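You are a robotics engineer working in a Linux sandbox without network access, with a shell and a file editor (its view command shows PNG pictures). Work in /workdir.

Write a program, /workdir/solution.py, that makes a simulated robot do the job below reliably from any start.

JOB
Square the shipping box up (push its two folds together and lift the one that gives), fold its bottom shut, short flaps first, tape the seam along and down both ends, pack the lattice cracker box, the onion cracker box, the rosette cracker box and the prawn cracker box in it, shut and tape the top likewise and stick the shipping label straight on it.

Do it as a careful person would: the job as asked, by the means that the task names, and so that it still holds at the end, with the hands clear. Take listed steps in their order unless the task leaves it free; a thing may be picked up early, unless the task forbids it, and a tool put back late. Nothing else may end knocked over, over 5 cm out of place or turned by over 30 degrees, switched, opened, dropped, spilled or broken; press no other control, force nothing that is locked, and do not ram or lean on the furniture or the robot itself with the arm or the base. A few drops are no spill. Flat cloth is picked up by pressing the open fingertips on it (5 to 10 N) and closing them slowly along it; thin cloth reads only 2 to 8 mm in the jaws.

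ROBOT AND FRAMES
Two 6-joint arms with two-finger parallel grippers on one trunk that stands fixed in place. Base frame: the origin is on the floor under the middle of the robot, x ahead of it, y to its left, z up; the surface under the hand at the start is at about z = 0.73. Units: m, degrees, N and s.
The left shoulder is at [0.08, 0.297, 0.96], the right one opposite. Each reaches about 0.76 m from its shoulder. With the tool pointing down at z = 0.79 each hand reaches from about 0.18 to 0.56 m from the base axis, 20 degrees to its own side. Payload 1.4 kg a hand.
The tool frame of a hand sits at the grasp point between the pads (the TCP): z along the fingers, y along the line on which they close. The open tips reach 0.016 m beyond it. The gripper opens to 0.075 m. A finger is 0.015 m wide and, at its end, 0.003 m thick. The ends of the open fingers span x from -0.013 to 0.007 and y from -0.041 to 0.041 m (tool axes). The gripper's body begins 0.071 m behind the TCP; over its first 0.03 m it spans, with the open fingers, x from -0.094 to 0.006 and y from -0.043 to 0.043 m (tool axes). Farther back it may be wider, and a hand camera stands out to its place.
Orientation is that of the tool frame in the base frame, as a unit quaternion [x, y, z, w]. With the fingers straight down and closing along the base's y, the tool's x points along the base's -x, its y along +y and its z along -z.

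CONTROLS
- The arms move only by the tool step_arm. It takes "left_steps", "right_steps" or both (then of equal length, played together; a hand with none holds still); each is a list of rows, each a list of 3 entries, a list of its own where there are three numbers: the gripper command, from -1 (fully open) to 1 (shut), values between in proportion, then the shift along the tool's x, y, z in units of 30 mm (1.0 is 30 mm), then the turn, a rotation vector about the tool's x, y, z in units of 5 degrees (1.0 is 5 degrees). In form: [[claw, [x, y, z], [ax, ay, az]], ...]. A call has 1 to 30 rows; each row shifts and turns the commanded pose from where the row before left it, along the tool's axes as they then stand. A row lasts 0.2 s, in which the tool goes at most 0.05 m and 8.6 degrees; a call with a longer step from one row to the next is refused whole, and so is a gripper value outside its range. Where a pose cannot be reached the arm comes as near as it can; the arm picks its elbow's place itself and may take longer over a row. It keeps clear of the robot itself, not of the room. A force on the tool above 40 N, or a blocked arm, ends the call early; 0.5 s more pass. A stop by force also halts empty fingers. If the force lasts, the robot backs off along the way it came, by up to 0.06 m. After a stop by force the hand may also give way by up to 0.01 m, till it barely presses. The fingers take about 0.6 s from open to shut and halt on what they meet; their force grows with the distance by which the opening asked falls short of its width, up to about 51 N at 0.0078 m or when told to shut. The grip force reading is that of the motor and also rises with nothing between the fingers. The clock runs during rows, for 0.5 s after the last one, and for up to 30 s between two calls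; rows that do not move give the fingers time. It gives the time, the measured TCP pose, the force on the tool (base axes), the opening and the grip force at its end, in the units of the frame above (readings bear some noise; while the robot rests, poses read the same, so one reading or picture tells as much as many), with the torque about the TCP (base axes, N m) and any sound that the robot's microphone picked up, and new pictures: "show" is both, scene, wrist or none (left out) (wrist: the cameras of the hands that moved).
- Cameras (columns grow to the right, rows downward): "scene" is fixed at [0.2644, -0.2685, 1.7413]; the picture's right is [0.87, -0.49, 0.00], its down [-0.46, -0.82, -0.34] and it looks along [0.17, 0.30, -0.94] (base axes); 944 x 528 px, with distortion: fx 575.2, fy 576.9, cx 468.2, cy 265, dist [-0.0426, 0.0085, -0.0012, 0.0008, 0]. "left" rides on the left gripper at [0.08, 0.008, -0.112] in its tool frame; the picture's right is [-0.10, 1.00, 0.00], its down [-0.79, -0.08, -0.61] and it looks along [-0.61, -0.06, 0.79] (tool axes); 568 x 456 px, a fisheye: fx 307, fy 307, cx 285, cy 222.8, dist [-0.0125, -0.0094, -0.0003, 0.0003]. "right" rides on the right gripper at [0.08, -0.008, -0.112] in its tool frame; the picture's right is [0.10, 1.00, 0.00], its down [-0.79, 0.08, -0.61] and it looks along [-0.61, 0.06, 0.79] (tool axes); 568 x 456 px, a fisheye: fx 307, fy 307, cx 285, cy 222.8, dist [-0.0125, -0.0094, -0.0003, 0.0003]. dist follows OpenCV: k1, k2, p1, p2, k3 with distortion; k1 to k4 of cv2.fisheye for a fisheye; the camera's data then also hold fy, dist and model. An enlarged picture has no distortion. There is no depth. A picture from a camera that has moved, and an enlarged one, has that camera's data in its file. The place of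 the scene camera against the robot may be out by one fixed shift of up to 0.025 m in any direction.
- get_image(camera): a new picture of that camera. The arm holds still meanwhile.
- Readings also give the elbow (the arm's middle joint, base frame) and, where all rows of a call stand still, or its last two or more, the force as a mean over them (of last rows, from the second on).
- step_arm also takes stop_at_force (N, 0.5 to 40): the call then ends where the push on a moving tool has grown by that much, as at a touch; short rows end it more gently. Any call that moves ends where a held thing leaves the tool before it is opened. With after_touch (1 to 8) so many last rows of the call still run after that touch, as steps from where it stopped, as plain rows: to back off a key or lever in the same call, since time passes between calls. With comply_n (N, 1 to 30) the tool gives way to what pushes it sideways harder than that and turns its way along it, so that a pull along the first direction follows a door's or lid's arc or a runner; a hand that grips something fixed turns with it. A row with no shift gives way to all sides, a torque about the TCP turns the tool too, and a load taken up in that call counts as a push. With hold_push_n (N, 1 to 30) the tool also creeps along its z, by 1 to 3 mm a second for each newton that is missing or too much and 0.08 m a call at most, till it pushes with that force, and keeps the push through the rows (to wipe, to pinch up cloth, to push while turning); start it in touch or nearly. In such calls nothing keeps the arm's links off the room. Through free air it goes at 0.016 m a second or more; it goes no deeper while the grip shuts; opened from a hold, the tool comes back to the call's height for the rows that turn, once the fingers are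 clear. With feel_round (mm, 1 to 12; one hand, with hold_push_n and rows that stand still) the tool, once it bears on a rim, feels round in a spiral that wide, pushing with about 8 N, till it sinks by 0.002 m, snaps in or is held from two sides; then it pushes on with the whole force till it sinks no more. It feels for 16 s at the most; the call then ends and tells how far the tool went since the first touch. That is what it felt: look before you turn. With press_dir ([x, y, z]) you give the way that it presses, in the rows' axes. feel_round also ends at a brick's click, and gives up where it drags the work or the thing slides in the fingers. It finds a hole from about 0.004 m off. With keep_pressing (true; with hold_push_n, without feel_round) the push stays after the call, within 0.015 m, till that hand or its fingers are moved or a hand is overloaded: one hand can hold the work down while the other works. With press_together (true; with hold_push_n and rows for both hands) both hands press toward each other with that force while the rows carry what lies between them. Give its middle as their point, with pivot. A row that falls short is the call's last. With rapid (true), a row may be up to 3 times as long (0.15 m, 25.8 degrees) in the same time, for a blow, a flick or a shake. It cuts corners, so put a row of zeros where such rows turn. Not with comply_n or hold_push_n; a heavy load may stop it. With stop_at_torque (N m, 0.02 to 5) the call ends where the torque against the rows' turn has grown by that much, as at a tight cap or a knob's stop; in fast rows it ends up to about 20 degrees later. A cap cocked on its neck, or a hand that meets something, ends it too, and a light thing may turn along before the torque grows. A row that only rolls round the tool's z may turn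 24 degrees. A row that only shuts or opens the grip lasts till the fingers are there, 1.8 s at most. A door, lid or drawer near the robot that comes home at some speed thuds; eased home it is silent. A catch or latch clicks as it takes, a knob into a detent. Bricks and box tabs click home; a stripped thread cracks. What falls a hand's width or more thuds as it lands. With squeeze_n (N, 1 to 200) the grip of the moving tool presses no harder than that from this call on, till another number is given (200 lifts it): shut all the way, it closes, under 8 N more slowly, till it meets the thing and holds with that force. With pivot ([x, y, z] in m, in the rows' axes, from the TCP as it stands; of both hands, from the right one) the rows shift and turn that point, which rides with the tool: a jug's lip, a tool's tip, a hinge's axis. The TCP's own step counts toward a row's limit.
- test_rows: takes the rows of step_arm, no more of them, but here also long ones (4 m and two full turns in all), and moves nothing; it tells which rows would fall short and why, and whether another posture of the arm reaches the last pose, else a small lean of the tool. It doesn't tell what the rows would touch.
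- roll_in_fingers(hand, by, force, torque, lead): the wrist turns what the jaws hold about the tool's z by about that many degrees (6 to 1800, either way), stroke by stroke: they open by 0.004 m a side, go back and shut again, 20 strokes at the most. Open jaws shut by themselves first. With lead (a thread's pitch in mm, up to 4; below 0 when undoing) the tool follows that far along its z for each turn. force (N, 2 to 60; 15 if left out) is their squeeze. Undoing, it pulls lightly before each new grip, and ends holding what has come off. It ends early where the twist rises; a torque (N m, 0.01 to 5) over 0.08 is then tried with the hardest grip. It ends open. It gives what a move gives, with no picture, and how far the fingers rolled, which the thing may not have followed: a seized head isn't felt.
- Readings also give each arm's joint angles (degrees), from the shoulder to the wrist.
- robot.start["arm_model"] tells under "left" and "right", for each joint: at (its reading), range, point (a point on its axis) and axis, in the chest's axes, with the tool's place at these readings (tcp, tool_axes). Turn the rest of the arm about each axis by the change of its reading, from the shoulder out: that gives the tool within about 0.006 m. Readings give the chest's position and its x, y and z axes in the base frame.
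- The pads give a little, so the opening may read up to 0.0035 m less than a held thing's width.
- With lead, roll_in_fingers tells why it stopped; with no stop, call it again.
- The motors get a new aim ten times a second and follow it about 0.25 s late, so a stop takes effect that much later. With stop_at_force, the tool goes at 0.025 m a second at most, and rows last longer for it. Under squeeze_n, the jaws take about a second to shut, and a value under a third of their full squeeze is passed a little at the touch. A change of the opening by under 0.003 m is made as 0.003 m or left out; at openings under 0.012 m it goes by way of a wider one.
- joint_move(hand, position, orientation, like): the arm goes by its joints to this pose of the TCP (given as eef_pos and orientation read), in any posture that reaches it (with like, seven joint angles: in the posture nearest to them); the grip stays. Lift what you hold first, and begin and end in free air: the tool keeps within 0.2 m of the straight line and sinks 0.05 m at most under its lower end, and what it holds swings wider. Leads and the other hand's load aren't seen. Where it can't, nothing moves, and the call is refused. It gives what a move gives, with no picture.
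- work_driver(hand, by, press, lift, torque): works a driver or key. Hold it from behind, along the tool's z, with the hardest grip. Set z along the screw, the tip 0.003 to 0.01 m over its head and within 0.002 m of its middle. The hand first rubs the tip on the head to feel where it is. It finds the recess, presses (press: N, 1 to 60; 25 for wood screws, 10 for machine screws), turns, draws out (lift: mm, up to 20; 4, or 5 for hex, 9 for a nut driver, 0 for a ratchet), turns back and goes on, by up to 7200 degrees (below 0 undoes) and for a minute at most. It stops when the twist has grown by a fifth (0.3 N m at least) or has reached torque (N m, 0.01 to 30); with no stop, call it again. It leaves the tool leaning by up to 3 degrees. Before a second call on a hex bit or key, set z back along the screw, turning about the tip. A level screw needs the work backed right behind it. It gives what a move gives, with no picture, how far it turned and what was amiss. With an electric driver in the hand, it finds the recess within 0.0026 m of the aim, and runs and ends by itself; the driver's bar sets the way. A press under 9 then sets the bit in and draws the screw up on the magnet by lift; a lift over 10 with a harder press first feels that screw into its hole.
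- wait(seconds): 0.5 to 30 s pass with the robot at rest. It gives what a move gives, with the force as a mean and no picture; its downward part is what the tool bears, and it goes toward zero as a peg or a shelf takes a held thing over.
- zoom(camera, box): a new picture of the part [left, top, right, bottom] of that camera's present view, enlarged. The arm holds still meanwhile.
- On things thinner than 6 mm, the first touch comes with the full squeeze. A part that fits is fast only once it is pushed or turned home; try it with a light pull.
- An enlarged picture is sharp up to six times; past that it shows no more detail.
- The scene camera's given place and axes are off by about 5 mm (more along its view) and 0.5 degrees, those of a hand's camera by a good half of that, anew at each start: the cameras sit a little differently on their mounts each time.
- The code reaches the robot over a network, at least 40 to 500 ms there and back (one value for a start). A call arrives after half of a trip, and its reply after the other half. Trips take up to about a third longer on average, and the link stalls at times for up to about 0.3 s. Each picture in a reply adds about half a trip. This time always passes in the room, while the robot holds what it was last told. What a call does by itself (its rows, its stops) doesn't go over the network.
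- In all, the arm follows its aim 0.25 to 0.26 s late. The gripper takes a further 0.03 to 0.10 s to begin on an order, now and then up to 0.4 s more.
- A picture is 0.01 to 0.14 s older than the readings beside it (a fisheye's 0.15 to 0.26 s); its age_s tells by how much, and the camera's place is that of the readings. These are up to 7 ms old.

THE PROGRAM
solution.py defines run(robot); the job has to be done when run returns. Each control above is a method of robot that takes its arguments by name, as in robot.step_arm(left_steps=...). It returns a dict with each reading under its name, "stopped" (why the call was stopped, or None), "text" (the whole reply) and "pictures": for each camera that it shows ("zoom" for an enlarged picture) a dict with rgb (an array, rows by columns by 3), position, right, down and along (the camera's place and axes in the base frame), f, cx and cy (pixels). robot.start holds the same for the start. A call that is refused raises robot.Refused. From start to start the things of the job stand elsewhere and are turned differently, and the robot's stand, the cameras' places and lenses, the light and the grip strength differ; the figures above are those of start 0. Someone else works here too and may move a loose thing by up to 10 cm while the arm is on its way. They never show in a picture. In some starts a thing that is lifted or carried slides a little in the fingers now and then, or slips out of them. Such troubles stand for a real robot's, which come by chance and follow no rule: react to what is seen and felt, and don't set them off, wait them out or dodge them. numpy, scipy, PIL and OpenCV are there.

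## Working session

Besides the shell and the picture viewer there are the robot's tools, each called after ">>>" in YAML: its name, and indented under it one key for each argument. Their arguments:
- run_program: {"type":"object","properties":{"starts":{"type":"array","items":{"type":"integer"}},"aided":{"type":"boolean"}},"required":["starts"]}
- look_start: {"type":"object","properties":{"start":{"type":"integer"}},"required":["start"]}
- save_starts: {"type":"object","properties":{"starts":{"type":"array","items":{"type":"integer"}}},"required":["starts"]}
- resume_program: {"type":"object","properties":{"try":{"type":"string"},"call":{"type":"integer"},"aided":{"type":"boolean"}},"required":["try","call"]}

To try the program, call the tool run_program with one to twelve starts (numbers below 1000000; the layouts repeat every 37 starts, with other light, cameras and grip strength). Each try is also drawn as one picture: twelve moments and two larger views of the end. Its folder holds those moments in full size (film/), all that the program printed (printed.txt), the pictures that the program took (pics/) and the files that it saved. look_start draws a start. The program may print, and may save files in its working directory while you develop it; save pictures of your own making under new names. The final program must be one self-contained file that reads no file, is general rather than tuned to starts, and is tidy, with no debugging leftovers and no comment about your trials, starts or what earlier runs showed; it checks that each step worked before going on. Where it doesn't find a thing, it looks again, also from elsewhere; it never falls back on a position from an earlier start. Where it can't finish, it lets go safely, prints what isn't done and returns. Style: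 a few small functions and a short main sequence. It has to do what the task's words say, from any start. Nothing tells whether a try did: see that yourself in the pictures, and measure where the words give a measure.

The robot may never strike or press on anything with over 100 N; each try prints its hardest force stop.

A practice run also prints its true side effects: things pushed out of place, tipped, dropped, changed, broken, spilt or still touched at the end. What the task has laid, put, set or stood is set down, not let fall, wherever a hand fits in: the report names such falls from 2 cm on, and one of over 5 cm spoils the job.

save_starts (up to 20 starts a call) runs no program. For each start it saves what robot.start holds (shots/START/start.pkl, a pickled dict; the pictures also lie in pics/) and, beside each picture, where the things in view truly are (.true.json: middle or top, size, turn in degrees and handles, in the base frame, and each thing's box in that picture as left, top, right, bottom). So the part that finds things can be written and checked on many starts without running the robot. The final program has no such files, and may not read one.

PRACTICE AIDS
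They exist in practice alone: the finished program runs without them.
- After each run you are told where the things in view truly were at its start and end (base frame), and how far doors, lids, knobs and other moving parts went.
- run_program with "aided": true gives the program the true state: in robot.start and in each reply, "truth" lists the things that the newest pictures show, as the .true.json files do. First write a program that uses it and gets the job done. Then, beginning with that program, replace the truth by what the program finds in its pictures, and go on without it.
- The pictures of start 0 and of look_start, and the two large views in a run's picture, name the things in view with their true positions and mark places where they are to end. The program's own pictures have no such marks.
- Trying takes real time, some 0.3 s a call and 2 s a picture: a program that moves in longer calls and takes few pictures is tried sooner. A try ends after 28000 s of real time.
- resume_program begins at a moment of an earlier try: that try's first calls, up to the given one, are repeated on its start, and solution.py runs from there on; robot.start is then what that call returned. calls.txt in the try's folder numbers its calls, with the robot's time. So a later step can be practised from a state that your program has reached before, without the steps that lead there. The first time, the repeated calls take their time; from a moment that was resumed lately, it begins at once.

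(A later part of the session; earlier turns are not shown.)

>>> run_program:
  starts: [40,41,42,45,47,48,49,50,51,52,54,56]
  aided: true

```text
start 40: the simulator could not run this start; take another

start 41: the program ran to its end; ended at 804 s after 440 calls; force stops 5, the hardest at 49 N; side effects: order carton front bottom is still touched; picture: runs/126_start41/film.png
truly, at the start (base frame, m): shipping box middle [0.415, -0.058, 0.732], turned -75.0 degrees; lattice cracker box middle [0.433, 0.164, 0.749], turned -99.0 degrees; shipping box inside top [0.372, -0.07, 0.813], turned -75.0 degrees; onion cracker box middle [0.453, 0.389, 0.749], turned -52.0 degrees; rosette cracker box middle [0.537, 0.143, 0.749], turned -73.0 degrees; prawn cracker box middle [0.607, 0.312, 0.749], turned -49.0 degrees; shipping label middle [0.648, 0.145, 0.805], turned -66.0 degrees; shipping box left bottom flap middle [0.323, -0.052, 0.738], turned to 0.0 degrees (shut 90.0, open 0.0); shipping box front bottom flap middle [0.327, -0.083, 0.732], turned to 0.0 degrees (shut 90.0, open 0.0); shipping box left wall middle [0.407, -0.029, 0.738], turned to 2.0 degrees (shut 90.0, open 0.0); shipping box left top flap middle [0.491, -0.006, 0.738], turned to 0.0 degrees (shut 90.0, open 0.0); shipping box back bottom flap middle [0.369, -0.237, 0.741], turned to 0.0 degrees (shut 90.0, open 0.0); shipping box front top flap middle [0.503, -0.034, 0.732], turned to 0.0 degrees (shut 90.0, open 0.0); shipping box back wall middle [0.457, -0.212, 0.741], turned to 178.0 degrees (shut 90.0, open 0.0); shipping box back top flap middle [0.546, -0.188, 0.741], turned to 0.0 degrees (shut 90.0, open 0.0); label feeder middle [0.672, 0.156, 0.767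], turned -66.0 degrees
truly, at the end (base frame, m): shipping box middle [0.323, -0.07, 0.861], turned -94.0 degrees; lattice cracker box middle [0.433, 0.164, 0.749], turned -99.0 degrees; shipping box inside top [0.405, -0.076, 0.906], turned -94.0 degrees; onion cracker box middle [0.453, 0.389, 0.749], turned -52.0 degrees; rosette cracker box middle [0.539, 0.15, 0.749], turned -73.0 degrees; prawn cracker box middle [0.607, 0.312, 0.749], turned -49.0 degrees; shipping label middle [0.648, 0.145, 0.805], turned -66.0 degrees; shipping box front bottom flap middle [0.322, -0.07, 0.952], turned to -0.6 degrees (shut 90.0, open 0.0); shipping box left bottom flap middle [0.412, 0.032, 0.949], turned to 0.2 degrees (shut 90.0, open 0.0); shipping box left wall middle [0.412, 0.032, 0.861], turned to 87.3 degrees (shut 90.0, open 0.0); shipping box right bottom flap middle [0.401, -0.155, 0.889], turned to 117.2 degrees (shut 90.0, open 0.0); shipping box back bottom flap middle [0.495, -0.089, 0.952], turned to -13.6 degrees (shut 90.0, open 0.0); shipping box back wall middle [0.486, -0.089, 0.862], turned to 92.7 degrees (shut 90.0, open 0.0); shipping box front top flap middle [0.317, -0.07, 0.77], turned to -10.2 degrees (shut 90.0, open 0.0); shipping box left top flap middle [0.413, 0.033, 0.774], turned to -0.6 degrees (shut 90.0, open 0.0); shipping box right wall middle [0.397, -0.191, 0.861], turned to 87.3 degrees (shut 90.0, open 0.0)
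truly, parts that move: shipping box left bottom flap turns from 90 (shut) to 0 (open) degrees: 0 at the start, 0 to 0.4 on the way, 0.2 at the end; shipping box front bottom flap turns from 90 (shut) to 0 (open) degrees: 0 at the start, -6.3 to 3.9 on the way, -0.6 at the end; shipping box left wall turns from 90 (shut) to 0 (open) degrees: 2 at the start, 2 to 111.8 on the way, 87.3 at the end; shipping box left top flap turns from 90 (shut) to 0 (open) degrees: 0 at the start, -0.9 to 1 on the way, -0.6 at the end; shipping box back bottom flap turns from 90 (shut) to 0 (open) degrees: 0 at the start, -31.1 to 1.2 on the way, -13.6 at the end; shipping box front top flap turns from 90 (shut) to 0 (open) degrees: 0 at the start, -22.3 to 2.2 on the way, -10.2 at the end; shipping box back wall turns from 90 (shut) to 0 (open) degrees: 178 at the start, 68.2 to 178 on the way, 92.7 at the end; shipping box back top flap turns from 90 (shut) to 0 (open) degrees: 0 at the start, -0.4 to 9.3 on the way, 2.2 at the end

start 42: the program ran to its end; ended at 1692 s after 955 calls; force stops 0; side effects: none; picture: runs/126_start42/film.png
truly, at the start (base frame, m): shipping box middle [0.468, -0.085, 0.732], turned -72.0 degrees; lattice cracker box middle [0.423, 0.102, 0.749], turned -65.0 degrees; shipping box inside top [0.426, -0.099, 0.813], turned -72.0 degrees; onion cracker box middle [0.45, 0.246, 0.749], turned 88.0 degrees; rosette cracker box middle [0.555, 0.097, 0.749], turned -18.0 degrees; prawn cracker box middle [0.473, 0.348, 0.749], turned 3.0 degrees; shipping label middle [0.675, 0.216, 0.805], turned -64.0 degrees; shipping box left bottom flap middle [0.376, -0.083, 0.738], turned to 0.0 degrees (shut 90.0, open 0.0); shipping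 box front bottom flap middle [0.381, -0.113, 0.732], turned to 0.0 degrees (shut 90.0, open 0.0); shipping box left wall middle [0.459, -0.057, 0.738], turned to 2.0 degrees (shut 90.0, open 0.0); shipping box back bottom flap middle [0.43, -0.265, 0.741], turned to 0.0 degrees (shut 90.0, open 0.0); shipping box left top flap middle [0.542, -0.03, 0.738], turned to 0.0 degrees (shut 90.0, open 0.0); shipping box front top flap middle [0.555, -0.057, 0.732], turned to 0.0 degrees (shut 90.0, open 0.0); shipping box back wall middle [0.517, -0.237, 0.741], turned to 178.0 degrees (shut 90.0, open 0.0); label feeder middle [0.699, 0.227, 0.767], turned -64.0 degrees; shipping box back top flap middle [0.604, -0.209, 0.741], turned to 0.0 degrees (shut 90.0, open 0.0)
truly, at the end (base frame, m): shipping box middle [0.537, -0.115, 0.782], turned -48.0 degrees; shipping label middle [0.505, -0.153, 0.835], turned -139.0 degrees
truly, parts that move: shipping box left bottom flap turns from 90 (shut) to 0 (open) degrees: 0 at the start, 0 to 163.2 on the way, 89.7 at the end; shipping box front bottom flap turns from 90 (shut) to 0 (open) degrees: 0 at the start, -2.9 to 90.5 on the way, 90 at the end; shipping box left wall turns from 90 (shut) to 0 (open) degrees: 2 at the start, 2 to 111.8 on the way, 87.8 at the end; shipping box back bottom flap turns from 90 (shut) to 0 (open) degrees: 0 at the start, -4.9 to 90.3 on the way, 90 at the end; shipping box left top flap turns from 90 (shut) to 0 (open) degrees: 0 at the start, -1.1 to 167.7 on the way, 90 at the end; shipping box front top flap turns from 90 (shut) to 0 (open) degrees: 0 at the start, -2.9 to 90.3 on the way, 90.3 at the end; shipping box back wall turns from 90 (shut) to 0 (open) degrees: 178 at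 the start, 68.2 to 178 on the way, 92.2 at the end; shipping box back top flap turns from 90 (shut) to 0 (open) degrees: 0 at the start, -3.7 to 90.3 on the way, 90 at the end

start 45: the program ran to its end; ended at 1961 s after 931 calls; force stops 0; side effects: none; picture: runs/126_start45/film.png
truly, at the start (base frame, m): shipping box middle [0.487, -0.112, 0.732], turned -61.0 degrees; lattice cracker box middle [0.383, 0.096, 0.749], turned -2.0 degrees; shipping box inside top [0.448, -0.134, 0.813], turned -61.0 degrees; onion cracker box middle [0.408, 0.228, 0.749], turned -55.0 degrees; rosette cracker box middle [0.49, 0.092, 0.749], turned -77.0 degrees; prawn cracker box middle [0.517, 0.21, 0.749], turned 75.0 degrees; shipping label middle [0.617, 0.159, 0.805], turned -91.0 degrees; shipping box left bottom flap middle [0.396, -0.128, 0.738], turned to 0.0 degrees (shut 90.0, open 0.0); shipping box front bottom flap middle [0.407, -0.156, 0.732], turned to 0.0 degrees (shut 90.0, open 0.0); shipping box left wall middle [0.472, -0.086, 0.738], turned to 2.0 degrees (shut 90.0, open 0.0); shipping box left top flap middle [0.549, -0.044, 0.738], turned to 0.0 degrees (shut 90.0, open 0.0); shipping box back bottom flap middle [0.483, -0.297, 0.741], turned to 0.0 degrees (shut 90.0, open 0.0); shipping box front top flap middle [0.567, -0.069, 0.732], turned to 0.0 degrees (shut 90.0, open 0.0); label feeder middle [0.643, 0.159, 0.767], turned -91.0 degrees; shipping box back wall middle [0.563, -0.253, 0.741], turned to 178.0 degrees (shut 90.0, open 0.0); shipping box back top flap middle [0.644, -0.209, 0.741], turned to 0.0 degrees (shut 90.0, open 0.0)
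truly, at the end (base frame, m): shipping box middle [0.512, -0.117, 0.844], turned -64.0 degrees; lattice cracker box middle [0.445, 0.325, 0.749], turned -1.0 degrees; shipping box inside top [0.436, -0.063, 0.846], turned -64.0 degrees; onion cracker box middle [0.408, 0.228, 0.749], turned -55.0 degrees; rosette cracker box middle [0.65, 0.294, 0.749], turned -30.0 degrees; prawn cracker box middle [0.561, 0.317, 0.749], turned 59.0 degrees; shipping label middle [0.617, 0.159, 0.805], turned -91.0 degrees; shipping box back top flap middle [0.523, 0.071, 0.844], turned to -1.0 degrees (shut 90.0, open 0.0); shipping box right top flap middle [0.556, -0.008, 0.955], turned to 0.2 degrees (shut 90.0, open 0.0); shipping box back wall middle [0.441, 0.03, 0.844], turned to 88.4 degrees (shut 90.0, open 0.0); shipping box right wall middle [0.478, -0.046, 0.955], turned to 91.6 degrees (shut 90.0, open 0.0); shipping box right bottom flap middle [0.435, -0.067, 0.915], turned to 89.7 degrees (shut 90.0, open 0.0); shipping box back bottom flap middle [0.413, -0.029, 0.842], turned to 89.8 degrees (shut 90.0, open 0.0); label feeder middle [0.643, 0.159, 0.767], turned -91.0 degrees; shipping box front top flap middle [0.594, -0.077, 0.844], turned to 0.1 degrees (shut 90.0, open 0.0); shipping box left top flap middle [0.554, -0.003, 0.733], turned to 1.2 degrees (shut 90.0, open 0.0)
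truly, parts that move: shipping box left bottom flap turns from 90 (shut) to 0 (open) degrees: 0 at the start, 0 to 165.6 on the way, 89.7 at the end; shipping box front bottom flap turns from 90 (shut) to 0 (open) degrees: 0 at the start, -7.2 to 90.3 on the way, 90 at the end; shipping box left wall turns from 90 (shut) to 0 (open) degrees: 2 at the start, 2 to 111.4 on the way, 91.6 at the end; shipping box left top flap turns from 90 (shut) to 0 (open) degrees: 0 at the start, -2.1 to 1.2 on the way, 1.2 at the end; shipping box back bottom flap turns from 90 (shut) to 0 (open) degrees: 0 at the start, -4.7 to 90.3 on the way, 89.8 at the end; shipping box front top flap turns from 90 (shut) to 0 (open) degrees: 0 at the start, -2.9 to 6.6 on the way, 0.1 at the end; shipping box back wall turns from 90 (shut) to 0 (open) degrees: 178 at the start, 68.6 to 178 on the way, 88.4 at the end; shipping box back top flap turns from 90 (shut) to 0 (open) degrees: 0 at the start, -1.1 to 1.4 on the way, -1 at the end

start 47: the program ran to its end; ended at 1510 s after 885 calls; force stops 0; side effects: none; picture: runs/126_start47/film.png
truly, at the start (base frame, m): shipping box middle [0.333, -0.133, 0.732], turned -78.0 degrees; lattice cracker box middle [0.272, 0.068, 0.749], turned 106.0 degrees; shipping box inside top [0.289, -0.143, 0.813], turned -78.0 degrees; onion cracker box middle [0.258, 0.289, 0.749], turned -92.0 degrees; rosette cracker box middle [0.394, 0.226, 0.749], turned -19.0 degrees; prawn cracker box middle [0.378, 0.101, 0.749], turned -8.0 degrees; shipping label middle [0.561, 0.074, 0.805], turned -67.0 degrees; shipping box left bottom flap middle [0.241, -0.123, 0.738], turned to 0.0 degrees (shut 90.0, open 0.0);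 shipping box left wall middle [0.326, -0.104, 0.738], turned to 2.0 degrees (shut 90.0, open 0.0); shipping box front bottom flap middle [0.244, -0.153, 0.732], turned to 0.0 degrees (shut 90.0, open 0.0); shipping box left top flap middle [0.412, -0.085, 0.738], turned to 0.0 degrees (shut 90.0, open 0.0); shipping box front top flap middle [0.422, -0.114, 0.732], turned to 0.0 degrees (shut 90.0, open 0.0); shipping box back bottom flap middle [0.277, -0.309, 0.741], turned to 0.0 degrees (shut 90.0, open 0.0); shipping box back wall middle [0.367, -0.29, 0.741], turned to 178.0 degrees (shut 90.0, open 0.0); shipping box back top flap middle [0.456, -0.27, 0.741], turned to 0.0 degrees (shut 90.0, open 0.0); shipping box right bottom flap middle [0.288, -0.338, 0.735], turned to -0.0 degrees (shut 90.0, open 0.0)
truly, at the end (base frame, m): shipping box middle [0.332, -0.263, 0.782], turned 122.0 degrees; shipping label middle [0.425, -0.214, 0.835], turned -148.0 degrees; shipping box front top flap middle [0.366, -0.242, 0.833], turned to 90.1 degrees (shut 90.0, open 0.0); red tape gun middle [0.398, -0.481, 0.759], turned 6.0 degrees
truly, parts that move: shipping box left bottom flap turns from 90 (shut) to 0 (open) degrees: 0 at the start, 0 to 168.3 on the way, 89.7 at the end; shipping box left wall turns from 90 (shut) to 0 (open) degrees: 2 at the start, 2 to 109.7 on the way, 91.6 at the end; shipping box front bottom flap turns from 90 (shut) to 0 (open) degrees: 0 at the start, -4.8 to 90.3 on the way, 90 at the end; shipping box left top flap turns from 90 (shut) to 0 (open) degrees: 0 at the start, -5.8 to 95.6 on the way, 90 at the end; shipping box front top flap turns from 90 (shut) to 0 (open) degrees: 0 at the start, -4.4 to 90.3 on the way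, 90.1 at the end; shipping box back bottom flap turns from 90 (shut) to 0 (open) degrees: 0 at the start, -5.3 to 90.3 on the way, 90 at the end; shipping box back wall turns from 90 (shut) to 0 (open) degrees: 178 at the start, 70.3 to 178 on the way, 88.4 at the end; shipping box back top flap turns from 90 (shut) to 0 (open) degrees: 0 at the start, -1.7 to 90.3 on the way, 90.3 at the end

start 48: the program ran to its end; ended at 1501 s after 834 calls; force stops 0; side effects: none; picture: runs/126_start48/film.png
truly, at the start (base frame, m): shipping box middle [0.427, -0.158, 0.732], turned -75.0 degrees; lattice cracker box middle [0.337, 0.126, 0.749], turned 79.0 degrees; shipping box inside top [0.384, -0.17, 0.813], turned -75.0 degrees; onion cracker box middle [0.336, 0.259, 0.749], turned 59.0 degrees; rosette cracker box middle [0.486, 0.085, 0.749], turned 176.0 degrees; prawn cracker box middle [0.449, 0.225, 0.749], turned -26.0 degrees; shipping label middle [0.606, 0.197, 0.805], turned -80.0 degrees; shipping box left bottom flap middle [0.335, -0.152, 0.738], turned to 0.0 degrees (shut 90.0, open 0.0); shipping box front bottom flap middle [0.339, -0.182, 0.732], turned to 0.0 degrees (shut 90.0, open 0.0); shipping box left wall middle [0.419, -0.129, 0.738], turned to 2.0 degrees (shut 90.0, open 0.0); shipping box left top flap middle [0.504, -0.106, 0.738], turned to 0.0 degrees (shut 90.0, open 0.0); shipping box front top flap middle [0.515, -0.134, 0.732], turned to 0.0 degrees (shut 90.0, open 0.0); shipping box back bottom flap middle [0.381, -0.336, 0.741], turned to 0.0 degrees (shut 90.0, open 0.0); shipping box back wall middle [0.469, -0.312, 0.741], turned to 178.0 degrees (shut 90.0, open 0.0); label feeder middle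 [0.632, 0.201, 0.767], turned -80.0 degrees; shipping box back top flap middle [0.557, -0.288, 0.741], turned to 0.0 degrees (shut 90.0, open 0.0)
truly, at the end (base frame, m): shipping box middle [0.519, -0.081, 0.782], turned -47.0 degrees; shipping label middle [0.475, -0.116, 0.835], turned -138.0 degrees
truly, parts that move: shipping box left bottom flap turns from 90 (shut) to 0 (open) degrees: 0 at the start, 0 to 169.9 on the way, 89.7 at the end; shipping box front bottom flap turns from 90 (shut) to 0 (open) degrees: 0 at the start, -2.9 to 90.3 on the way, 90 at the end; shipping box left wall turns from 90 (shut) to 0 (open) degrees: 2 at the start, 2 to 109 on the way, 91.7 at the end; shipping box left top flap turns from 90 (shut) to 0 (open) degrees: 0 at the start, -1 to 166.4 on the way, 90 at the end; shipping box front top flap turns from 90 (shut) to 0 (open) degrees: 0 at the start, -5.2 to 90.3 on the way, 90.3 at the end; shipping box back bottom flap turns from 90 (shut) to 0 (open) degrees: 0 at the start, -6.2 to 90.3 on the way, 90 at the end; shipping box back wall turns from 90 (shut) to 0 (open) degrees: 178 at the start, 71 to 178 on the way, 88.3 at the end; shipping box back top flap turns from 90 (shut) to 0 (open) degrees: 0 at the start, -4.2 to 90.3 on the way, 89.9 at the end

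start 49: the program ran to its end; ended at 1556 s after 846 calls; force stops 0; side effects: none; picture: runs/126_start49/film.png
truly, at the start (base frame, m): shipping box middle [0.43, -0.101, 0.732], turned 3.0 degrees; lattice cracker box middle [0.322, 0.098, 0.749], turned -18.0 degrees; shipping box inside top [0.432, -0.146, 0.813], turned 3.0 degrees; onion cracker box middle [0.322, 0.27, 0.749], turned -113.0 degrees; rosette cracker box middle [0.508, 0.105, 0.749], turned 57.0 degrees; prawn cracker box middle [0.545, 0.288, 0.749], turned 37.0 degrees; shipping label middle [0.644, 0.121, 0.805], turned -88.0 degrees; shipping box left wall middle [0.4, -0.103, 0.738], turned to 2.0 degrees (shut 90.0, open 0.0); shipping box left top flap middle [0.395, -0.015, 0.738], turned to 0.0 degrees (shut 90.0, open 0.0); shipping box front top flap middle [0.425, -0.01, 0.732], turned to 0.0 degrees (shut 90.0, open 0.0); shipping box left bottom flap middle [0.404, -0.19, 0.738], turned to 0.0 degrees (shut 90.0, open 0.0); shipping box front bottom flap middle [0.435, -0.192, 0.732], turned to 0.0 degrees (shut 90.0, open 0.0); shipping box back wall middle [0.589, -0.092, 0.741], turned to 178.0 degrees (shut 90.0, open 0.0); shipping box back top flap middle [0.584, -0.001, 0.741], turned to 0.0 degrees (shut 90.0, open 0.0); label feeder middle [0.67, 0.122, 0.767], turned -88.0 degrees; shipping box back bottom flap middle [0.594, -0.184, 0.741], turned to 0.0 degrees (shut 90.0, open 0.0)
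truly, at the end (base frame, m): shipping box middle [0.542, -0.127, 0.782], turned -48.0 degrees; shipping label middle [0.502, -0.162, 0.836], turned -138.0 degrees
truly, parts that move: shipping box left wall turns from 90 (shut) to 0 (open) degrees: 2 at the start, 2 to 108.5 on the way, 91.6 at the end; shipping box left top flap turns from 90 (shut) to 0 (open) degrees: 0 at the start, -1 to 168.4 on the way, 90.4 at the end; shipping box front top flap turns from 90 (shut) to 0 (open) degrees: 0 at the start, -3 to 90.3 on the way, 90.3 at the end; shipping box left bottom flap turns from 90 (shut) to 0 (open) degrees: 0 at the start, 0 to 166.5 on the way, 89.7 at the end; shipping box front bottom flap turns from 90 (shut) to 0 (open) degrees: 0 at the start, -3.7 to 90.3 on the way, 90 at the end; shipping box back wall turns from 90 (shut) to 0 (open) degrees: 178 at the start, 71.5 to 178 on the way, 88.4 at the end; shipping box back top flap turns from 90 (shut) to 0 (open) degrees: 0 at the start, -3.4 to 90.3 on the way, 89.9 at the end; shipping box back bottom flap turns from 90 (shut) to 0 (open) degrees: 0 at the start, -5.1 to 90.3 on the way, 90 at the end

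start 50: the simulator could not run this start; take another

start 51: the program ran to its end; ended at 1600 s after 915 calls; force stops 0; side effects: none; picture: runs/126_start51/film.png
truly, at the start (base frame, m): lattice cracker box middle [0.447, 0.266, 0.749], turned -25.0 degrees; shipping box inside top [0.435, -0.028, 0.813], turned -87.0 degrees; onion cracker box middle [0.454, 0.383, 0.749], turned 80.0 degrees; rosette cracker box middle [0.506, 0.158, 0.749], turned 129.0 degrees; prawn cracker box middle [0.551, 0.394, 0.749], turned 77.0 degrees; shipping label middle [0.66, 0.126, 0.805], turned -100.0 degrees; shipping box left bottom flap middle [0.391, 0.0, 0.738], turned to 0.0 degrees (shut 90.0, open 0.0); shipping box front bottom flap middle [0.388, -0.03, 0.732], turned to 0.0 degrees (shut 90.0, open 0.0); shipping box back bottom flap middle [0.396, -0.19, 0.741], turned to 0.0 degrees (shut 90.0, open 0.0); shipping box left wall middle [0.478, 0.004, 0.738], turned to 2.0 degrees (shut 90.0, open 0.0); shipping box right bottom flap middle [0.401, -0.22, 0.735], turned to -0.0 degrees (shut 90.0, open 0.0); shipping box back wall middle [0.487, -0.186, 0.741], turned to 178.0 degrees (shut 90.0, open 0.0); shipping box right wall middle [0.488, -0.216, 0.735], turned to 2.0 degrees (shut 90.0, open 0.0); shipping box left top flap middle [0.566, 0.008, 0.738], turned to 0.0 degrees (shut 90.0, open 0.0); shipping box front top flap middle [0.571, -0.022, 0.732], turned to 0.0 degrees (shut 90.0, open 0.0); shipping box back top flap middle [0.578, -0.182, 0.741], turned to 0.0 degrees (shut 90.0, open 0.0)
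truly, at the end (base frame, m): shipping box middle [0.512, -0.091, 0.782], turned -50.0 degrees; shipping label middle [0.473, -0.124, 0.835], turned -139.0 degrees
truly, parts that move: shipping box left bottom flap turns from 90 (shut) to 0 (open) degrees: 0 at the start, -1.1 to 166.7 on the way, 89.7 at the end; shipping box front bottom flap turns from 90 (shut) to 0 (open) degrees: 0 at the start, -7.5 to 90.4 on the way, 90 at the end; shipping box back bottom flap turns from 90 (shut) to 0 (open) degrees: 0 at the start, -6.9 to 90.3 on the way, 90 at the end; shipping box left wall turns from 90 (shut) to 0 (open) degrees: 2 at the start, 2 to 110.1 on the way, 91.8 at the end; shipping box right bottom flap turns from 90 (shut) to 0 (open) degrees: -0 at the start, -0.4 to 155.2 on the way, 89.7 at the end; shipping box back wall turns from 90 (shut) to 0 (open) degrees: 178 at the start, 69.9 to 178 on the way, 88.2 at the end; shipping box right wall turns from 90 (shut) to 0 (open) degrees: 2 at the start, 2 to 110.1 on the way, 91.8 at the end; shipping box left top flap turns from 90 (shut) to 0 (open) degrees: 0 at the start, -0.6 to 165.1 on the way, 90 at the end

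start 52: the program ran to its end; ended at 1886 s after 1150 calls; force stops 0; side effects: none; picture: runs/126_start52/film.png
truly, at the start (base frame, m): shipping box middle [0.473, -0.002, 0.732], turned -88.0 degrees; lattice cracker box middle [0.382, 0.182, 0.749], turned 95.0 degrees; shipping box inside top [0.429, -0.003, 0.813], turned -88.0 degrees; onion cracker box middle [0.488, 0.34, 0.749], turned -68.0 degrees; rosette cracker box middle [0.491, 0.228, 0.749], turned -176.0 degrees; prawn cracker box middle [0.614, 0.409, 0.749], turned 23.0 degrees; shipping label middle [0.641, 0.232, 0.805], turned -110.0 degrees; shipping box left bottom flap middle [0.385, 0.025, 0.738], turned to 0.0 degrees (shut 90.0, open 0.0); shipping box front bottom flap middle [0.382, -0.005, 0.732], turned to 0.0 degrees (shut 90.0, open 0.0); shipping box back bottom flap middle [0.388, -0.165, 0.741], turned to 0.0 degrees (shut 90.0, open 0.0); shipping box left wall middle [0.472, 0.028, 0.738], turned to 2.0 degrees (shut 90.0, open 0.0); shipping box back wall middle [0.48, -0.161, 0.741], turned to 178.0 degrees (shut 90.0, open 0.0); shipping box left top flap middle [0.56, 0.032, 0.738], turned to 0.0 degrees (shut 90.0, open 0.0); shipping box front top flap middle [0.565, 0.002, 0.732], turned to 0.0 degrees (shut 90.0, open 0.0); shipping box back top flap middle [0.571, -0.158, 0.741], turned to 0.0 degrees (shut 90.0, open 0.0)
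truly, at the end (base frame, m): shipping box middle [0.552, -0.084, 0.782], turned -49.0 degrees; shipping label middle [0.507, -0.119, 0.836], turned -140.0 degrees
truly, parts that move: shipping box left bottom flap turns from 90 (shut) to 0 (open) degrees: 0 at the start, 0 to 162.5 on the way, 89.7 at the end; shipping box front bottom flap turns from 90 (shut) to 0 (open) degrees: 0 at the start, -3.7 to 90.3 on the way, 90 at the end; shipping box back bottom flap turns from 90 (shut) to 0 (open) degrees: 0 at the start, -5.1 to 90.3 on the way, 90 at the end; shipping box left wall turns from 90 (shut) to 0 (open) degrees: 2 at the start, 2 to 110.7 on the way, 91 at the end; shipping box back wall turns from 90 (shut) to 0 (open) degrees: 178 at the start, 69.3 to 178 on the way, 89 at the end; shipping box left top flap turns from 90 (shut) to 0 (open) degrees: 0 at the start, -1.1 to 167.7 on the way, 90 at the end; shipping box front top flap turns from 90 (shut) to 0 (open) degrees: 0 at the start, -2.3 to 90.3 on the way, 90.3 at the end; shipping box back top flap turns from 90 (shut) to 0 (open) degrees: 0 at the start, -3.8 to 90.3 on the way, 90 at the end

start 54: the program ran to its end; ended at 1456 s after 771 calls; force stops 0; side effects: order gun is still touched; picture: runs/126_start54/film.png
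truly, at the start (base frame, m): shipping box middle [0.5, -0.088, 0.732], turned -90.0 degrees; lattice cracker box middle [0.52, 0.091, 0.749], turned 66.0 degrees; shipping box inside top [0.455, -0.088, 0.813], turned -90.0 degrees; onion cracker box middle [0.393, 0.177, 0.749], turned 10.0 degrees; rosette cracker box middle [0.595, 0.285, 0.749], turned 52.0 degrees; prawn cracker box middle [0.369, 0.07, 0.749], turned -81.0 degrees; shipping label middle [0.625, 0.162, 0.805], turned -90.0 degrees; shipping box left bottom flap middle [0.413, -0.058, 0.738], turned to 0.0 degrees (shut 90.0, open 0.0); shipping box front bottom flap middle [0.409, -0.088, 0.732], turned to 0.0 degrees (shut 90.0, open 0.0); shipping box left wall middle [0.5, -0.058, 0.738], turned to 2.0 degrees (shut 90.0, open 0.0); shipping box back bottom flap middle [0.409, -0.248, 0.741], turned to 0.0 degrees (shut 90.0, open 0.0); shipping box back wall middle [0.5, -0.248, 0.741], turned to 178.0 degrees (shut 90.0, open 0.0); shipping box left top flap middle [0.587, -0.058, 0.738], turned to 0.0 degrees (shut 90.0, open 0.0); shipping box front top flap middle [0.591, -0.088, 0.732], turned to 0.0 degrees (shut 90.0, open 0.0); shipping box back top flap middle [0.591, -0.248, 0.741], turned to 0.0 degrees (shut 90.0, open 0.0); label feeder middle [0.651, 0.162, 0.767], turned -90.0 degrees
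truly, at the end (base frame, m): shipping box middle [0.515, -0.112, 0.782], turned -50.0 degrees; shipping label middle [0.625, 0.162, 0.805], turned -90.0 degrees; red tape gun middle [0.473, -0.524, 0.81], turned 48.0 degrees; shipping box right wall middle [0.526, -0.251, 0.782], turned to 89.4 degrees (shut 90.0, open 0.0); shipping box right top flap middle [0.499, -0.22, 0.829], turned to 90.0 degrees (shut 90.0, open 0.0); shipping box back wall middle [0.391, -0.22, 0.782], turned to 90.6 degrees (shut 90.0, open 0.0); shipping box left wall middle [0.38, -0.081, 0.782], turned to 89.4 degrees (shut 90.0, open 0.0); shipping box left top flap middle [0.407, -0.111, 0.829], turned to 90.2 degrees (shut 90.0, open 0.0); shipping box back top flap middle [0.422, -0.193, 0.833], turned to 90.0 degrees (shut 90.0, open 0.0); shipping box back bottom flap middle [0.422, -0.193, 0.732], turned to 90.0 degrees (shut 90.0, open 0.0); label feeder middle [0.651, 0.162, 0.767], turned -90.0 degrees; shipping box left bottom flap middle [0.407, -0.111, 0.735], turned to 89.7 degrees (shut 90.0, open 0.0); shipping box front top flap middle [0.484, -0.139, 0.833], turned to 90.3 degrees (shut 90.0, open 0.0)
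truly, parts that move: shipping box left bottom flap turns from 90 (shut) to 0 (open) degrees: 0 at the start, 0 to 165.9 on the way, 89.7 at the end; shipping box front bottom flap turns from 90 (shut) to 0 (open) degrees: 0 at the start, -3.5 to 90.4 on the way, 90 at the end; shipping box left wall turns from 90 (shut) to 0 (open) degrees: 2 at the start, 2 to 111.4 on the way, 89.4 at the end; shipping box back bottom flap turns from 90 (shut) to 0 (open) degrees: 0 at the start, -5.8 to 90.4 on the way, 90 at the end; shipping box back wall turns from 90 (shut) to 0 (open) degrees: 178 at the start, 68.6 to 178 on the way, 90.6 at the end; shipping box left top flap turns from 90 (shut) to 0 (open) degrees: 0 at the start, -1.2 to 168.5 on the way, 90.2 at the end; shipping box front top flap turns from 90 (shut) to 0 (open) degrees: 0 at the start, -2.5 to 90.3 on the way, 90.3 at the end; shipping box back top flap turns from 90 (shut) to 0 (open) degrees: 0 at the start, -5 to 90.3 on the way, 90 at the end

start 56: the program ran to its end; ended at 1537 s after 877 calls; force stops 0; side effects: none; picture: runs/126_start56/film.png
truly, at the start (base frame, m): shipping box middle [0.388, -0.123, 0.732], turned -81.0 degrees; lattice cracker box middle [0.28, 0.081, 0.749], turned 32.0 degrees; shipping box inside top [0.344, -0.13, 0.813], turned -81.0 degrees; onion cracker box middle [0.288, 0.245, 0.749], turned 170.0 degrees; rosette cracker box middle [0.402, 0.075, 0.749], turned 161.0 degrees; prawn cracker box middle [0.385, 0.21, 0.749], turned -86.0 degrees; shipping label middle [0.494, 0.203, 0.805], turned -71.0 degrees; label feeder middle [0.519, 0.212, 0.767], turned -71.0 degrees; shipping box left bottom flap middle [0.297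, -0.107, 0.738], turned to 0.0 degrees (shut 90.0, open 0.0); shipping box front bottom flap middle [0.298, -0.137, 0.732], turned to 0.0 degrees (shut 90.0, open 0.0); shipping box left wall middle [0.384, -0.093, 0.738], turned to 2.0 degrees (shut 90.0, open 0.0); shipping box left top flap middle [0.47, -0.08, 0.738], turned to 0.0 degrees (shut 90.0, open 0.0); shipping box back bottom flap middle [0.322, -0.295, 0.741], turned to 0.0 degrees (shut 90.0, open 0.0); shipping box front top flap middle [0.478, -0.109, 0.732], turned to 0.0 degrees (shut 90.0, open 0.0); shipping box back wall middle [0.412, -0.281, 0.741], turned to 178.0 degrees (shut 90.0, open 0.0); shipping box back top flap middle [0.503, -0.267, 0.741], turned to 0.0 degrees (shut 90.0, open 0.0)
truly, at the end (base frame, m): shipping box middle [0.52, -0.132, 0.782], turned -48.0 degrees; shipping label middle [0.478, -0.167, 0.835], turned -138.0 degrees; label feeder middle [0.519, 0.212, 0.767], turned -71.0 degrees; red tape gun middle [0.421, -0.464, 0.759], turned -3.0 degrees
truly, parts that move: shipping box left bottom flap turns from 90 (shut) to 0 (open) degrees: 0 at the start, 0 to 167.2 on the way, 89.7 at the end; shipping box front bottom flap turns from 90 (shut) to 0 (open) degrees: 0 at the start, -3 to 90.3 on the way, 90 at the end; shipping box left wall turns from 90 (shut) to 0 (open) degrees: 2 at the start, 2 to 109.5 on the way, 91.6 at the end; shipping box left top flap turns from 90 (shut) to 0 (open) degrees: 0 at the start, -0.8 to 167.2 on the way, 90 at the end; shipping box back bottom flap turns from 90 (shut) to 0 (open) degrees: 0 at the start, -5.4 to 90.3 on the way, 90 at the end; shipping box front top flap turns from 90 (shut) to 0 (open) degrees: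 0 at the start, -5.8 to 90.3 on the way, 90.2 at the end; shipping box back wall turns from 90 (shut) to 0 (open) degrees: 178 at the start, 70.5 to 178 on the way, 88.4 at the end; shipping box back top flap turns from 90 (shut) to 0 (open) degrees: 0 at the start, -4.7 to 90.3 on the way, 90 at the end
```

```bash
cd /workdir; ls runs | grep ^126; for s in 41 42 45 47 48 49 51 52 54 56; do echo -n "$s: "; grep -E -o '^== [0-9]+|Trouble: [a-zA-Z ]*|EXC.*|UNDONE|DONE|STOP|False' runs/126_start$s/log.txt | tr '\n' ' ' | sed 's/== //g' | cut -c1-500; echo; done; ls runs/126_start40 | head
```

```text
126_start40
126_start41
126_start42
126_start45
126_start47
126_start48
126_start49
126_start50
126_start51
126_start52
126_start54
126_start56
41: 0 STOP False 1 2 3 Trouble: a short flap would not stay down fold 53 103 Trouble: a short flap would not stay down fold 153 203 STOP STOP STOP STOP STOP Trouble: the right hand cannot reach far enough fold 253 303 Trouble: the right hand cannot reach far enough fold 353 403 Trouble: the right hand cannot reach far enough fold 453 

42: 0 1 2 3 4 STOP STOP STOP STOP STOP STOP STOP STOP STOP STOP STOP STOP Trouble: the arms keep running into things fold 54 104 STOP STOP Trouble: the long flaps are not held down fold 154 204 5 6 7 False 8 9 STOP STOP STOP STOP 10 11 12 13 14 99 DONE 

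45: 0 1 Trouble: the flat box would not open unfold 51 101 Trouble: the flat box would not open unfold 151 201 STOP STOP 2 3 4 5 6 Trouble: the box did not turn over turn 56 106 Trouble: the left hand got no grip on the flap turn 156 206 Trouble: the left hand cannot reach far enough turn 256 

47: 0 1 2 3 Trouble: a short flap would not stay down fold 53 103 4 5 6 7 8 9 10 11 12 13 14 99 DONE 

48: 0 1 2 3 4 5 6 7 8 9 10 11 12 13 14 99 DONE 

49: 0 1 2 3 4 5 6 7 8 9 10 11 12 13 14 99 DONE 

51: 0 1 2 3 Trouble: a short flap would not stay down fold 53 103 4 5 6 7 False 8 9 10 11 12 13 14 99 DONE 

52: 0 1 2 3 4 5 6 7 8 9 10 STOP Trouble: the tape does not run tape 60 109 STOP STOP Trouble: the long flaps are not held down fold 59 209 STOP 110 Trouble: the tape does not run tape 160 309 STOP 210 11 12 13 14 99 DONE 

54: 0 1 2 3 4 5 6 7 8 9 10 Trouble: the right hand did not get to where it was sent tape 60 Trouble: the right hand did not get to where it was sent recover put put 160 Trouble: the right hand did not get to where it was sent recover put put 260 Trouble: the right hand did not get to where it was sent recover put put 99 UNDONE 

56: 0 1 2 3 4 5 6 7 8 9 10 11 12 13 14 99 DONE 

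find_55_1.pkl
find_55_2.pkl
find_55_3.pkl
find_55_4.pkl
find_55_5.pkl
log.txt
pics
printed.txt
solution.py
```

```bash
cd /workdir; ls; wc -l src/*.py
```

```text
dev
lay.py
pics
runs
shots
solution.py
src
start0
   162 src/a_geometry.py
   308 src/b_arms.py
   332 src/c_vision.py
   245 src/d_scene.py
   118 src/e_poses.py
   213 src/e_things.py
   348 src/f_box.py
   177 src/g_fold.py
   123 src/h_tape.py
    64 src/i_flip.py
    68 src/j_pack.py
    77 src/k_label.py
    95 src/x_main.py
   162 src/y_dev.py
    29 src/z_main.py
  2521 total
```

```bash
cd /workdir; for s in 41 45 54 47 51 42 52; do echo "--- $s"; grep -E -o '^== [0-9]+|Trouble: [a-zA-Z ]*|EXC.*|UNDONE|DONE|STOP|False' runs/126_start$s/log.txt | tr '\n' '|' | cut -c1-900; echo; done
```

```text
--- 41
== 0|STOP|False|== 1|== 2|== 3|Trouble: a short flap would not stay down fold|== 53|== 103|Trouble: a short flap would not stay down fold|== 153|== 203|STOP|STOP|STOP|STOP|STOP|Trouble: the right hand cannot reach far enough fold|== 253|== 303|Trouble: the right hand cannot reach far enough fold|== 353|== 403|Trouble: the right hand cannot reach far enough fold|== 453|

--- 45
== 0|== 1|Trouble: the flat box would not open unfold|== 51|== 101|Trouble: the flat box would not open unfold|== 151|== 201|STOP|STOP|== 2|== 3|== 4|== 5|== 6|Trouble: the box did not turn over turn|== 56|== 106|Trouble: the left hand got no grip on the flap turn|== 156|== 206|Trouble: the left hand cannot reach far enough turn|== 256|

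--- 54
== 0|== 1|== 2|== 3|== 4|== 5|== 6|== 7|== 8|== 9|== 10|Trouble: the right hand did not get to where it was sent tape|== 60|Trouble: the right hand did not get to where it was sent recover put put|== 160|Trouble: the right hand did not get to where it was sent recover put put|== 260|Trouble: the right hand did not get to where it was sent recover put put|== 99|UNDONE|

--- 47
== 0|== 1|== 2|== 3|Trouble: a short flap would not stay down fold|== 53|== 103|== 4|== 5|== 6|== 7|== 8|== 9|== 10|== 11|== 12|== 13|== 14|== 99|DONE|

--- 51
== 0|== 1|== 2|== 3|Trouble: a short flap would not stay down fold|== 53|== 103|== 4|== 5|== 6|== 7|False|== 8|== 9|== 10|== 11|== 12|== 13|== 14|== 99|DONE|

--- 42
== 0|== 1|== 2|== 3|== 4|STOP|STOP|STOP|STOP|STOP|STOP|STOP|STOP|STOP|STOP|STOP|STOP|Trouble: the arms keep running into things fold|== 54|== 104|STOP|STOP|Trouble: the long flaps are not held down fold|== 154|== 204|== 5|== 6|== 7|False|== 8|== 9|STOP|STOP|STOP|STOP|== 10|== 11|== 12|== 13|== 14|== 99|DONE|

--- 52
== 0|== 1|== 2|== 3|== 4|== 5|== 6|== 7|== 8|== 9|== 10|STOP|Trouble: the tape does not run tape|== 60|== 109|STOP|STOP|Trouble: the long flaps are not held down fold|== 59|== 209|STOP|== 110|Trouble: the tape does not run tape|== 160|== 309|STOP|== 210|== 11|== 12|== 13|== 14|== 99|DONE|
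```

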